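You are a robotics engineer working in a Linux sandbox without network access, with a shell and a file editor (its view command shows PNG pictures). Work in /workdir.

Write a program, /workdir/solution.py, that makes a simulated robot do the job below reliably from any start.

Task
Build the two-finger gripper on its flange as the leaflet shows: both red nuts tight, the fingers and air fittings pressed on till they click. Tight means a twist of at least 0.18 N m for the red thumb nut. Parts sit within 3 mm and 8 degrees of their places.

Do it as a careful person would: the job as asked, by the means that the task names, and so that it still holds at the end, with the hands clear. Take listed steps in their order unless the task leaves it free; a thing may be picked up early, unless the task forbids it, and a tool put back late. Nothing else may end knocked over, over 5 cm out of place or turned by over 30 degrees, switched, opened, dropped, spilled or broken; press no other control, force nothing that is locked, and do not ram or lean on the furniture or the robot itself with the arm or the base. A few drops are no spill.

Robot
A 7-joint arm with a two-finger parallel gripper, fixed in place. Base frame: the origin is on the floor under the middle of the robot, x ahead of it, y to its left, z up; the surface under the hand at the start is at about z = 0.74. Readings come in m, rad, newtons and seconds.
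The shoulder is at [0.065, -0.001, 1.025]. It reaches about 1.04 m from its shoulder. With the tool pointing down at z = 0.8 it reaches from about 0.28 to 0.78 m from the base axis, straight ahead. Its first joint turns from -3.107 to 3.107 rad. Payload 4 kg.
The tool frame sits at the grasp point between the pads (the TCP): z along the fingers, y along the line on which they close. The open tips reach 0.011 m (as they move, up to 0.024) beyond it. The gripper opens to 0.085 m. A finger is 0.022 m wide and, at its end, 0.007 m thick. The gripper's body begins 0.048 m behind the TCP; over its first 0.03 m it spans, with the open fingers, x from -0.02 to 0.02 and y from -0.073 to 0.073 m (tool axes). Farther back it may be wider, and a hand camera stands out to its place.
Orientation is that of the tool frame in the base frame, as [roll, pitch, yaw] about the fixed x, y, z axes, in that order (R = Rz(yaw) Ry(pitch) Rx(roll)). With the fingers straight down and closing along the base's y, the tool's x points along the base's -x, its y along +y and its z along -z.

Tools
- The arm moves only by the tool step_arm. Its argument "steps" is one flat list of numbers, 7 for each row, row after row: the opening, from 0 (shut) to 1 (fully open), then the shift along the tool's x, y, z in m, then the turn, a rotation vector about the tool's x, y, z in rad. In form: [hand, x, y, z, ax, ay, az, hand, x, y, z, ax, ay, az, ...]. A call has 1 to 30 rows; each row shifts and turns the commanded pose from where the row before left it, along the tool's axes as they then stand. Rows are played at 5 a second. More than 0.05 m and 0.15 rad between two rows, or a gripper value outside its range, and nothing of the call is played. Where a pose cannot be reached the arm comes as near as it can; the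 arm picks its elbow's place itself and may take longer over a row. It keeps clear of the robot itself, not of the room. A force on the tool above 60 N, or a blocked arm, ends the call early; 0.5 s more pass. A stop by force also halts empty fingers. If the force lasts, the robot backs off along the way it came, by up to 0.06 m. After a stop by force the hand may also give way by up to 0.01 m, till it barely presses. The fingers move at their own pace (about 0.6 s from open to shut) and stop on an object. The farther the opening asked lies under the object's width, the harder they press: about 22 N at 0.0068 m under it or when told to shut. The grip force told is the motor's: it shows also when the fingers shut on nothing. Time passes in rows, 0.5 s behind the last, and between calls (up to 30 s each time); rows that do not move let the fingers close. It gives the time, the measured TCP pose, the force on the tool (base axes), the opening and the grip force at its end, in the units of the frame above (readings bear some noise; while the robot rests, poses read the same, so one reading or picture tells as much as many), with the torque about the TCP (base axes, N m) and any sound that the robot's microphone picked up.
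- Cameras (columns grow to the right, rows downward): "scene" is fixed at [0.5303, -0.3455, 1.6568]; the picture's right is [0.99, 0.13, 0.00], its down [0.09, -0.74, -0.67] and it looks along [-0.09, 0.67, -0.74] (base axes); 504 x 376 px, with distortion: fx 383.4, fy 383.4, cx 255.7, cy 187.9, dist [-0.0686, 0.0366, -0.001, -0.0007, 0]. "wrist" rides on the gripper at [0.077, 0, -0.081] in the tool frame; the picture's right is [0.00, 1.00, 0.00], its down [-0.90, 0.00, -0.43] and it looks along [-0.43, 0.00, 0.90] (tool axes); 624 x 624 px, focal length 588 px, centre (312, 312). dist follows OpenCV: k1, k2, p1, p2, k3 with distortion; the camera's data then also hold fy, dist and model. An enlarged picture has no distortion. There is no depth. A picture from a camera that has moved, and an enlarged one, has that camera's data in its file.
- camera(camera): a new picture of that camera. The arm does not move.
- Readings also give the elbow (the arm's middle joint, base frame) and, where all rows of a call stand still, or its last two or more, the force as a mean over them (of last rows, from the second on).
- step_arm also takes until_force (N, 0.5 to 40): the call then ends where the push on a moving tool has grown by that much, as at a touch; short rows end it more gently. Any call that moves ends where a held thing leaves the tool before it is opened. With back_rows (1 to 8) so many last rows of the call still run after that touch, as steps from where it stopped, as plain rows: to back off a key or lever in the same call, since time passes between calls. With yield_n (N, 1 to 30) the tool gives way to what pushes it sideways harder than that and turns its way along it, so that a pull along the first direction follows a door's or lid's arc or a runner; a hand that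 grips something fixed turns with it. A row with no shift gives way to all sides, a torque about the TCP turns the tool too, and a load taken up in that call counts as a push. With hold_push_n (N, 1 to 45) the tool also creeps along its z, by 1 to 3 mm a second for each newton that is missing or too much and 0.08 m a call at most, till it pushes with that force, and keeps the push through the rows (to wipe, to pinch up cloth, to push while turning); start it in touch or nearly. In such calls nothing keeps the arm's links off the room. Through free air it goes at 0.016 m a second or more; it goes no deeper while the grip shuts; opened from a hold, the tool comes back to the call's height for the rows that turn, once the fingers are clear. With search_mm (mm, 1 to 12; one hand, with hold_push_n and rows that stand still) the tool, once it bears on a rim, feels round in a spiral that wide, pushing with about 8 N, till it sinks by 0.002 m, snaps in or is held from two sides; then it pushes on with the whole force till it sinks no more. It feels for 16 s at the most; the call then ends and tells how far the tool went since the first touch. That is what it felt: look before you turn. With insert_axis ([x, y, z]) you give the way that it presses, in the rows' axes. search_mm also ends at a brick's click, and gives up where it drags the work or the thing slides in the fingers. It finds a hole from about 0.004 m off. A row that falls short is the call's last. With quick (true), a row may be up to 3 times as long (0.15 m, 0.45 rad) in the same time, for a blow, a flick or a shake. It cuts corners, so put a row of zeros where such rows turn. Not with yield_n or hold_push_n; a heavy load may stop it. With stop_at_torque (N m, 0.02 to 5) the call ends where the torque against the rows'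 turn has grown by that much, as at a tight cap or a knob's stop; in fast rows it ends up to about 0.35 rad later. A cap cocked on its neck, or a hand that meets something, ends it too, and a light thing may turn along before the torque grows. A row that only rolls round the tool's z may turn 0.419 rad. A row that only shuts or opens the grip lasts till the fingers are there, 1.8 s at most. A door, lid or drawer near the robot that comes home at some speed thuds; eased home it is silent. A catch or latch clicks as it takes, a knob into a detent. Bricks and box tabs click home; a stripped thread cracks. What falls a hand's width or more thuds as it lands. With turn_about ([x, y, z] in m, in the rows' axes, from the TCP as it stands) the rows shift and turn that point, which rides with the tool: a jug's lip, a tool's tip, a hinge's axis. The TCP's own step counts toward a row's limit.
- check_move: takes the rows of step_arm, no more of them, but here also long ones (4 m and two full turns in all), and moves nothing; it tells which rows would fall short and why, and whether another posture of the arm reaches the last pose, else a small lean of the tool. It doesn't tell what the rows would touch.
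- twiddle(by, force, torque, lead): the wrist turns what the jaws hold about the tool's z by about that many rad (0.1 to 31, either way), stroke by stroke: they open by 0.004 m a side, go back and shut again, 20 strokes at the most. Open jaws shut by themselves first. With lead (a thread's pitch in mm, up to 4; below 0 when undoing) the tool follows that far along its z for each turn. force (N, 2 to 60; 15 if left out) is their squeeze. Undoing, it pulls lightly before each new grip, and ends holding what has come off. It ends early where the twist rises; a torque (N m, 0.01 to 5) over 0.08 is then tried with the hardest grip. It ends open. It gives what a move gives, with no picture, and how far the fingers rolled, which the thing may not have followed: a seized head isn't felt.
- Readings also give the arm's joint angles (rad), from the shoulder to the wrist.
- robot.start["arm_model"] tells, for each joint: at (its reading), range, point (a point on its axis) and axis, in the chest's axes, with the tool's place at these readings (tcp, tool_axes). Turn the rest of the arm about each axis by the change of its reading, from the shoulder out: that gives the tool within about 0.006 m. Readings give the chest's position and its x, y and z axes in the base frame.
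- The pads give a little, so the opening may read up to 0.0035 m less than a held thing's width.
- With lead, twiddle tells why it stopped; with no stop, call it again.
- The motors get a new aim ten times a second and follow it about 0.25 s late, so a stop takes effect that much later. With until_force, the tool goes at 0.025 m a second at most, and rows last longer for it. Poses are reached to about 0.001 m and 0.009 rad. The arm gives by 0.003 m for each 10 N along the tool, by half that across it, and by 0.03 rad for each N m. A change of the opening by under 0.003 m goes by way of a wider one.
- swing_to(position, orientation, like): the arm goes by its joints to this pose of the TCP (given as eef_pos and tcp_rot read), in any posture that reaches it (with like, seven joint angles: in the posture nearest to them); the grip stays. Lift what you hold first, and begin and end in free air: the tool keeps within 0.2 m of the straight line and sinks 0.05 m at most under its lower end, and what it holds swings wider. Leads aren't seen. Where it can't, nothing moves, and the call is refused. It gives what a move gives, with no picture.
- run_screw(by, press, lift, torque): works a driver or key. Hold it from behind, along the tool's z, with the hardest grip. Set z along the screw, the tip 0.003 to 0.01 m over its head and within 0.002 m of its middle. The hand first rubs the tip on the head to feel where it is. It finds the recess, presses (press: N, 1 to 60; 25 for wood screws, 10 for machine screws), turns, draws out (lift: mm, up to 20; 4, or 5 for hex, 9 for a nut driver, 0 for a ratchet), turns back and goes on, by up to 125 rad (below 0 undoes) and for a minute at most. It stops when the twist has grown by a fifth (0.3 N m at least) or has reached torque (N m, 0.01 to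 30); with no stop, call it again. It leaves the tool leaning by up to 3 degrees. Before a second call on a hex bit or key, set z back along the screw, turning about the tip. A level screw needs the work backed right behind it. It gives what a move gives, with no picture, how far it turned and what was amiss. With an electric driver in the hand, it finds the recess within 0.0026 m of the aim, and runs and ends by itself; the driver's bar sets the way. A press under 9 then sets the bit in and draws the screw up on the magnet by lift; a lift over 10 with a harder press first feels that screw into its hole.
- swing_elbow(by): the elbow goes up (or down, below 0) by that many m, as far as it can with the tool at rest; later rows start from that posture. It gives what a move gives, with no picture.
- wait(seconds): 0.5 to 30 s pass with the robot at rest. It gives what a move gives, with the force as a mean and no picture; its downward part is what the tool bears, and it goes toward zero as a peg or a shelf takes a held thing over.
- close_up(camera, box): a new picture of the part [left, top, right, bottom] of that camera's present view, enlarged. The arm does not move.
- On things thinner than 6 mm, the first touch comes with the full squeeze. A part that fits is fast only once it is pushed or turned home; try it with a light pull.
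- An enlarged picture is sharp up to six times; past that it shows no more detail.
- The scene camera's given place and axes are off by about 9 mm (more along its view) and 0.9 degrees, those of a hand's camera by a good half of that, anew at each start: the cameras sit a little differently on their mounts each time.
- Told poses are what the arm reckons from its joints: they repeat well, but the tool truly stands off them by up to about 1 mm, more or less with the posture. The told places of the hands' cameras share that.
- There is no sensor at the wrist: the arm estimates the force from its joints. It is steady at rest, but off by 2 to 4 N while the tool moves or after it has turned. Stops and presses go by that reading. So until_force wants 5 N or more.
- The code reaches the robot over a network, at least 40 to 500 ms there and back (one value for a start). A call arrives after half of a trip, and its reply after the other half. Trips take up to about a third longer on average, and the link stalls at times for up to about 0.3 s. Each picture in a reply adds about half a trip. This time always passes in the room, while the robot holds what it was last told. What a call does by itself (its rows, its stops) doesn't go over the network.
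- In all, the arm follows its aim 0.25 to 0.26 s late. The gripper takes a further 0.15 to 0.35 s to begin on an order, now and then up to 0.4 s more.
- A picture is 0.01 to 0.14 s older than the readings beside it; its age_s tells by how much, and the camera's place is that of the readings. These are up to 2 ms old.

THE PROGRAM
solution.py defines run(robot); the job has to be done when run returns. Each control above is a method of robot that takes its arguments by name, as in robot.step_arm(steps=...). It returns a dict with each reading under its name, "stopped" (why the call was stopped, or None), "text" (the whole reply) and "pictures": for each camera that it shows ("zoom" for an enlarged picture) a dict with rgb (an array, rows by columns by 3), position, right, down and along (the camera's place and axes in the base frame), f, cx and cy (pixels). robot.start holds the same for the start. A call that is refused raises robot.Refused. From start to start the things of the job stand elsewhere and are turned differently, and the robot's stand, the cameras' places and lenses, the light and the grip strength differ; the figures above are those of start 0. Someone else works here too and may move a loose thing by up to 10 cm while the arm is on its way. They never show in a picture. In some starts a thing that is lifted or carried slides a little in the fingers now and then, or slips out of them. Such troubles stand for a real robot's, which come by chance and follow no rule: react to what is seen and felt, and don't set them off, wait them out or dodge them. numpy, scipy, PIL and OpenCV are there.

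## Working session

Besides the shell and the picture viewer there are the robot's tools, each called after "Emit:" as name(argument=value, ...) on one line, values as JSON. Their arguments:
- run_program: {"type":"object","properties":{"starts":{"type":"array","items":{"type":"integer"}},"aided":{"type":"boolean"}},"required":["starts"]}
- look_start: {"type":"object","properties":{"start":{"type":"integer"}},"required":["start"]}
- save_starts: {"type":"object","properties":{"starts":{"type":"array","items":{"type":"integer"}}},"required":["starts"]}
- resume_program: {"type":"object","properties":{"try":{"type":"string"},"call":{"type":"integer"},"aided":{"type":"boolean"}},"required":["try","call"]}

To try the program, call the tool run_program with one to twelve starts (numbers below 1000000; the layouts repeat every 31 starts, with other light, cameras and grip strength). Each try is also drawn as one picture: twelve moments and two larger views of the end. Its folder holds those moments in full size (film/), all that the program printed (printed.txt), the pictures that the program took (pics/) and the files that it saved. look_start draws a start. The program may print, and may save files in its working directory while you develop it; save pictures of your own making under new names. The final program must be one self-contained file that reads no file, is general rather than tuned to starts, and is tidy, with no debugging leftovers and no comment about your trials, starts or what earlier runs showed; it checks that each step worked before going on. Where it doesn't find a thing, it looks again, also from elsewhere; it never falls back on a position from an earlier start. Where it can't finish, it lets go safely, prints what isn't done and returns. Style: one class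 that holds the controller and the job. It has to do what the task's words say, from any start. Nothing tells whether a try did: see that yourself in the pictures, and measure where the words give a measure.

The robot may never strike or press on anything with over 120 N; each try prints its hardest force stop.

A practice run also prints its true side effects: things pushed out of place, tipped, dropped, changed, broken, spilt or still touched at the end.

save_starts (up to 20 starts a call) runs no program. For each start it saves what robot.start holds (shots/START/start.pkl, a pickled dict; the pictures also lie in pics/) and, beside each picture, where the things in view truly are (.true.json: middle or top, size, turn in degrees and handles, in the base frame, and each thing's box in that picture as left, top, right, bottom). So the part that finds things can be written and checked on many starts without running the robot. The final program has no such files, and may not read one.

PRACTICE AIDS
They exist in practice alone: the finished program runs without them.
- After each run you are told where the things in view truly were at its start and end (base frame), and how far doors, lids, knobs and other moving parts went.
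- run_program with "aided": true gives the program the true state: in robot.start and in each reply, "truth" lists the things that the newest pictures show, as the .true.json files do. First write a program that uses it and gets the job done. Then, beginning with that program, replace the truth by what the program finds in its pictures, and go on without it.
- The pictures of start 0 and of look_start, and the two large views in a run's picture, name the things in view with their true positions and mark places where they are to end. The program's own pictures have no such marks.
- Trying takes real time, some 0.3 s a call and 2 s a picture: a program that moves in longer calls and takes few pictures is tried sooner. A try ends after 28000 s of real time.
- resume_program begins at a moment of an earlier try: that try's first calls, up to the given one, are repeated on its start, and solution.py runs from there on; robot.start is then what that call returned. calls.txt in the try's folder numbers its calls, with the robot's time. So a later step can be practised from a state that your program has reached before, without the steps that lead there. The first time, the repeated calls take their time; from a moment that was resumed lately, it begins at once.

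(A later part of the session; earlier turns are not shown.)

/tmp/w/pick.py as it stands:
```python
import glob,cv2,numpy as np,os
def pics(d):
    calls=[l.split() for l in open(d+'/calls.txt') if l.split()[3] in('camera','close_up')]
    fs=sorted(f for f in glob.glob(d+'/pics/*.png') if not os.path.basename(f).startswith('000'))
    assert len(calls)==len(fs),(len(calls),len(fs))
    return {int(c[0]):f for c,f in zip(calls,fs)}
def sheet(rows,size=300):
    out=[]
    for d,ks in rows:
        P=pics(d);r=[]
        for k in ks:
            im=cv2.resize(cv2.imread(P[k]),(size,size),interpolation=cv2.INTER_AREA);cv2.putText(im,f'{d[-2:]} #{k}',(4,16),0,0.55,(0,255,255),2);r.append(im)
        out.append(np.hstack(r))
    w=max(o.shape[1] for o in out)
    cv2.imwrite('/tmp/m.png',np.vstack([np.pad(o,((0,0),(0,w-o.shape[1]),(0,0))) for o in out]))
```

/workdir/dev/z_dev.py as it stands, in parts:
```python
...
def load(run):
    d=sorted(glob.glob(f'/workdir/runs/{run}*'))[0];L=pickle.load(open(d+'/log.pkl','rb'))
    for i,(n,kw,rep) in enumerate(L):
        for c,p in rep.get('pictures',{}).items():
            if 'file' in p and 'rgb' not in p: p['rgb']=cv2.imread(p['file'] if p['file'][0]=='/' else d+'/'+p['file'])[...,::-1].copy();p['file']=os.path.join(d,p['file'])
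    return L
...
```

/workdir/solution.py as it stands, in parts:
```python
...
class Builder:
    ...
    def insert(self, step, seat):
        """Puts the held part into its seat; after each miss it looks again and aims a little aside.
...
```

View /tmp/m.png

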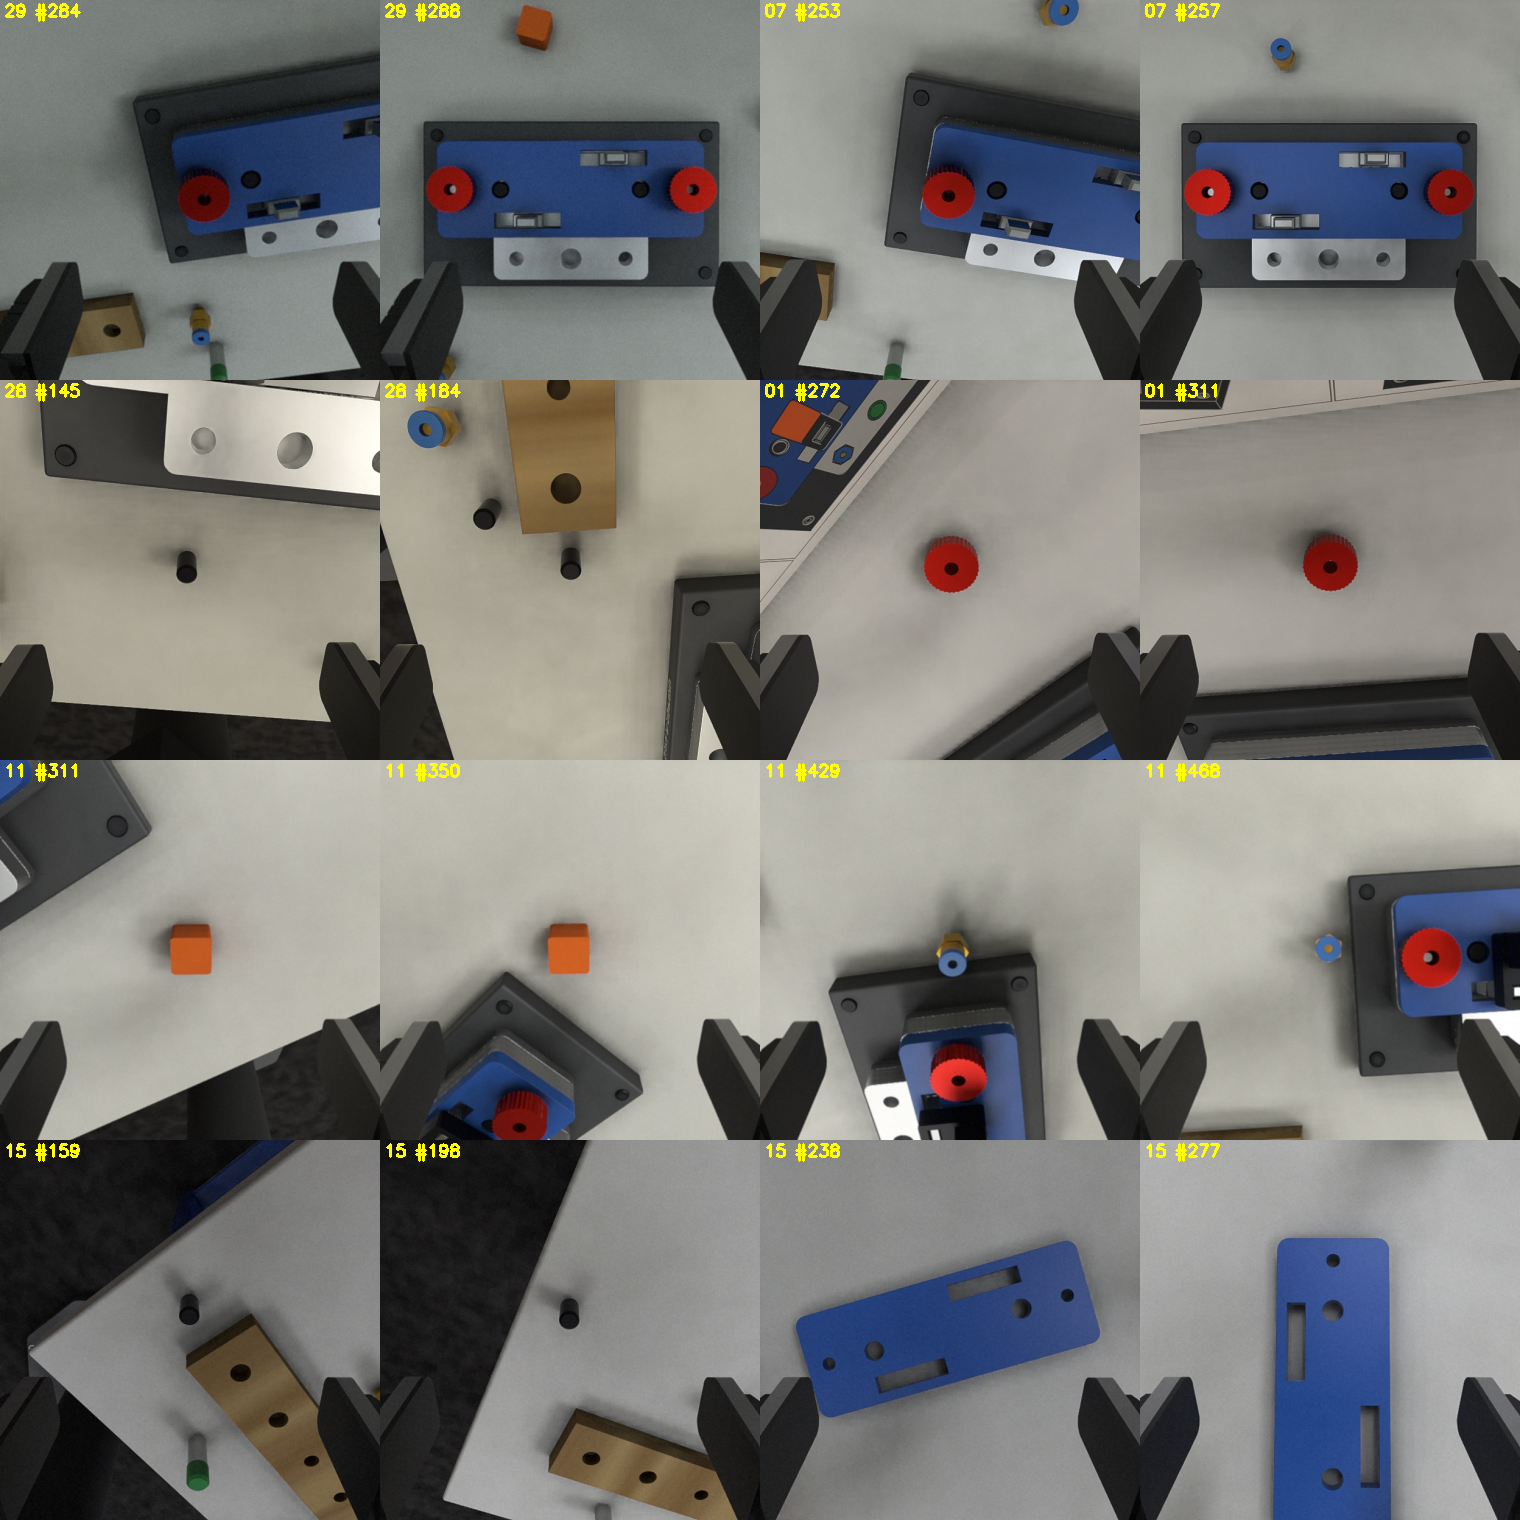

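```bash
cd /workdir/runs; python - <<'E'
import sys;sys.path.insert(0,'/tmp/w')
from pick import *
import json
d='046_start3111';P=pics(d)
for k in [k for k in P if 305<=k<=312 or 350<=k<=385]:
    if 'wrist' in P[k]:
        j=json.load(open(P[k][:-3]+'json'));p,al=np.array(j['position']),np.array(j['along'])
        im=cv2.imread(P[k]);print(k,np.round((p+al*(0.75-p[2])/al[2])[:2],3),'centre colour (BGR)',im[305:320,305:320].mean((0,1)).round())
E
for d in 046_*; do cmp $d/solution.py ../solution.py && echo -n "same "; done; echo; cat 046_*/printed.txt; md5sum ../solution.py; grep -c "^class " ../solution.py
```

```text
307 [0.542 0.365] centre colour (BGR) [16. 14. 13.]
311 [0.55  0.218] centre colour (BGR) [ 34.  90. 192.]
350 [0.696 0.292] centre colour (BGR) [ 35.  95. 205.]
358 [0.581 0.333] centre colour (BGR) [12. 12. 12.]
367 [0.573 0.319] centre colour (BGR) [ 34.  82. 175.]
371 [0.58  0.145] centre colour (BGR) [ 37.  90. 191.]
379 [0.546 0.369] centre colour (BGR) [24. 17. 14.]
same same same same same same same same same same same same 
Step 5, dowel: the fingers did not close on it
Step 9, nut: it slipped out of the fingers
Step 1, housing: it slipped out of the fingers
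Step 9, nut: the fingers did not close on it
Step 12, tip: the fingers did not close on it
Step 15, fitting: the fingers did not close on it
Step 5, dowel: the fingers did not close on it
703e862e4a920d6b21d5df105fe899f2  ../solution.py
1
```

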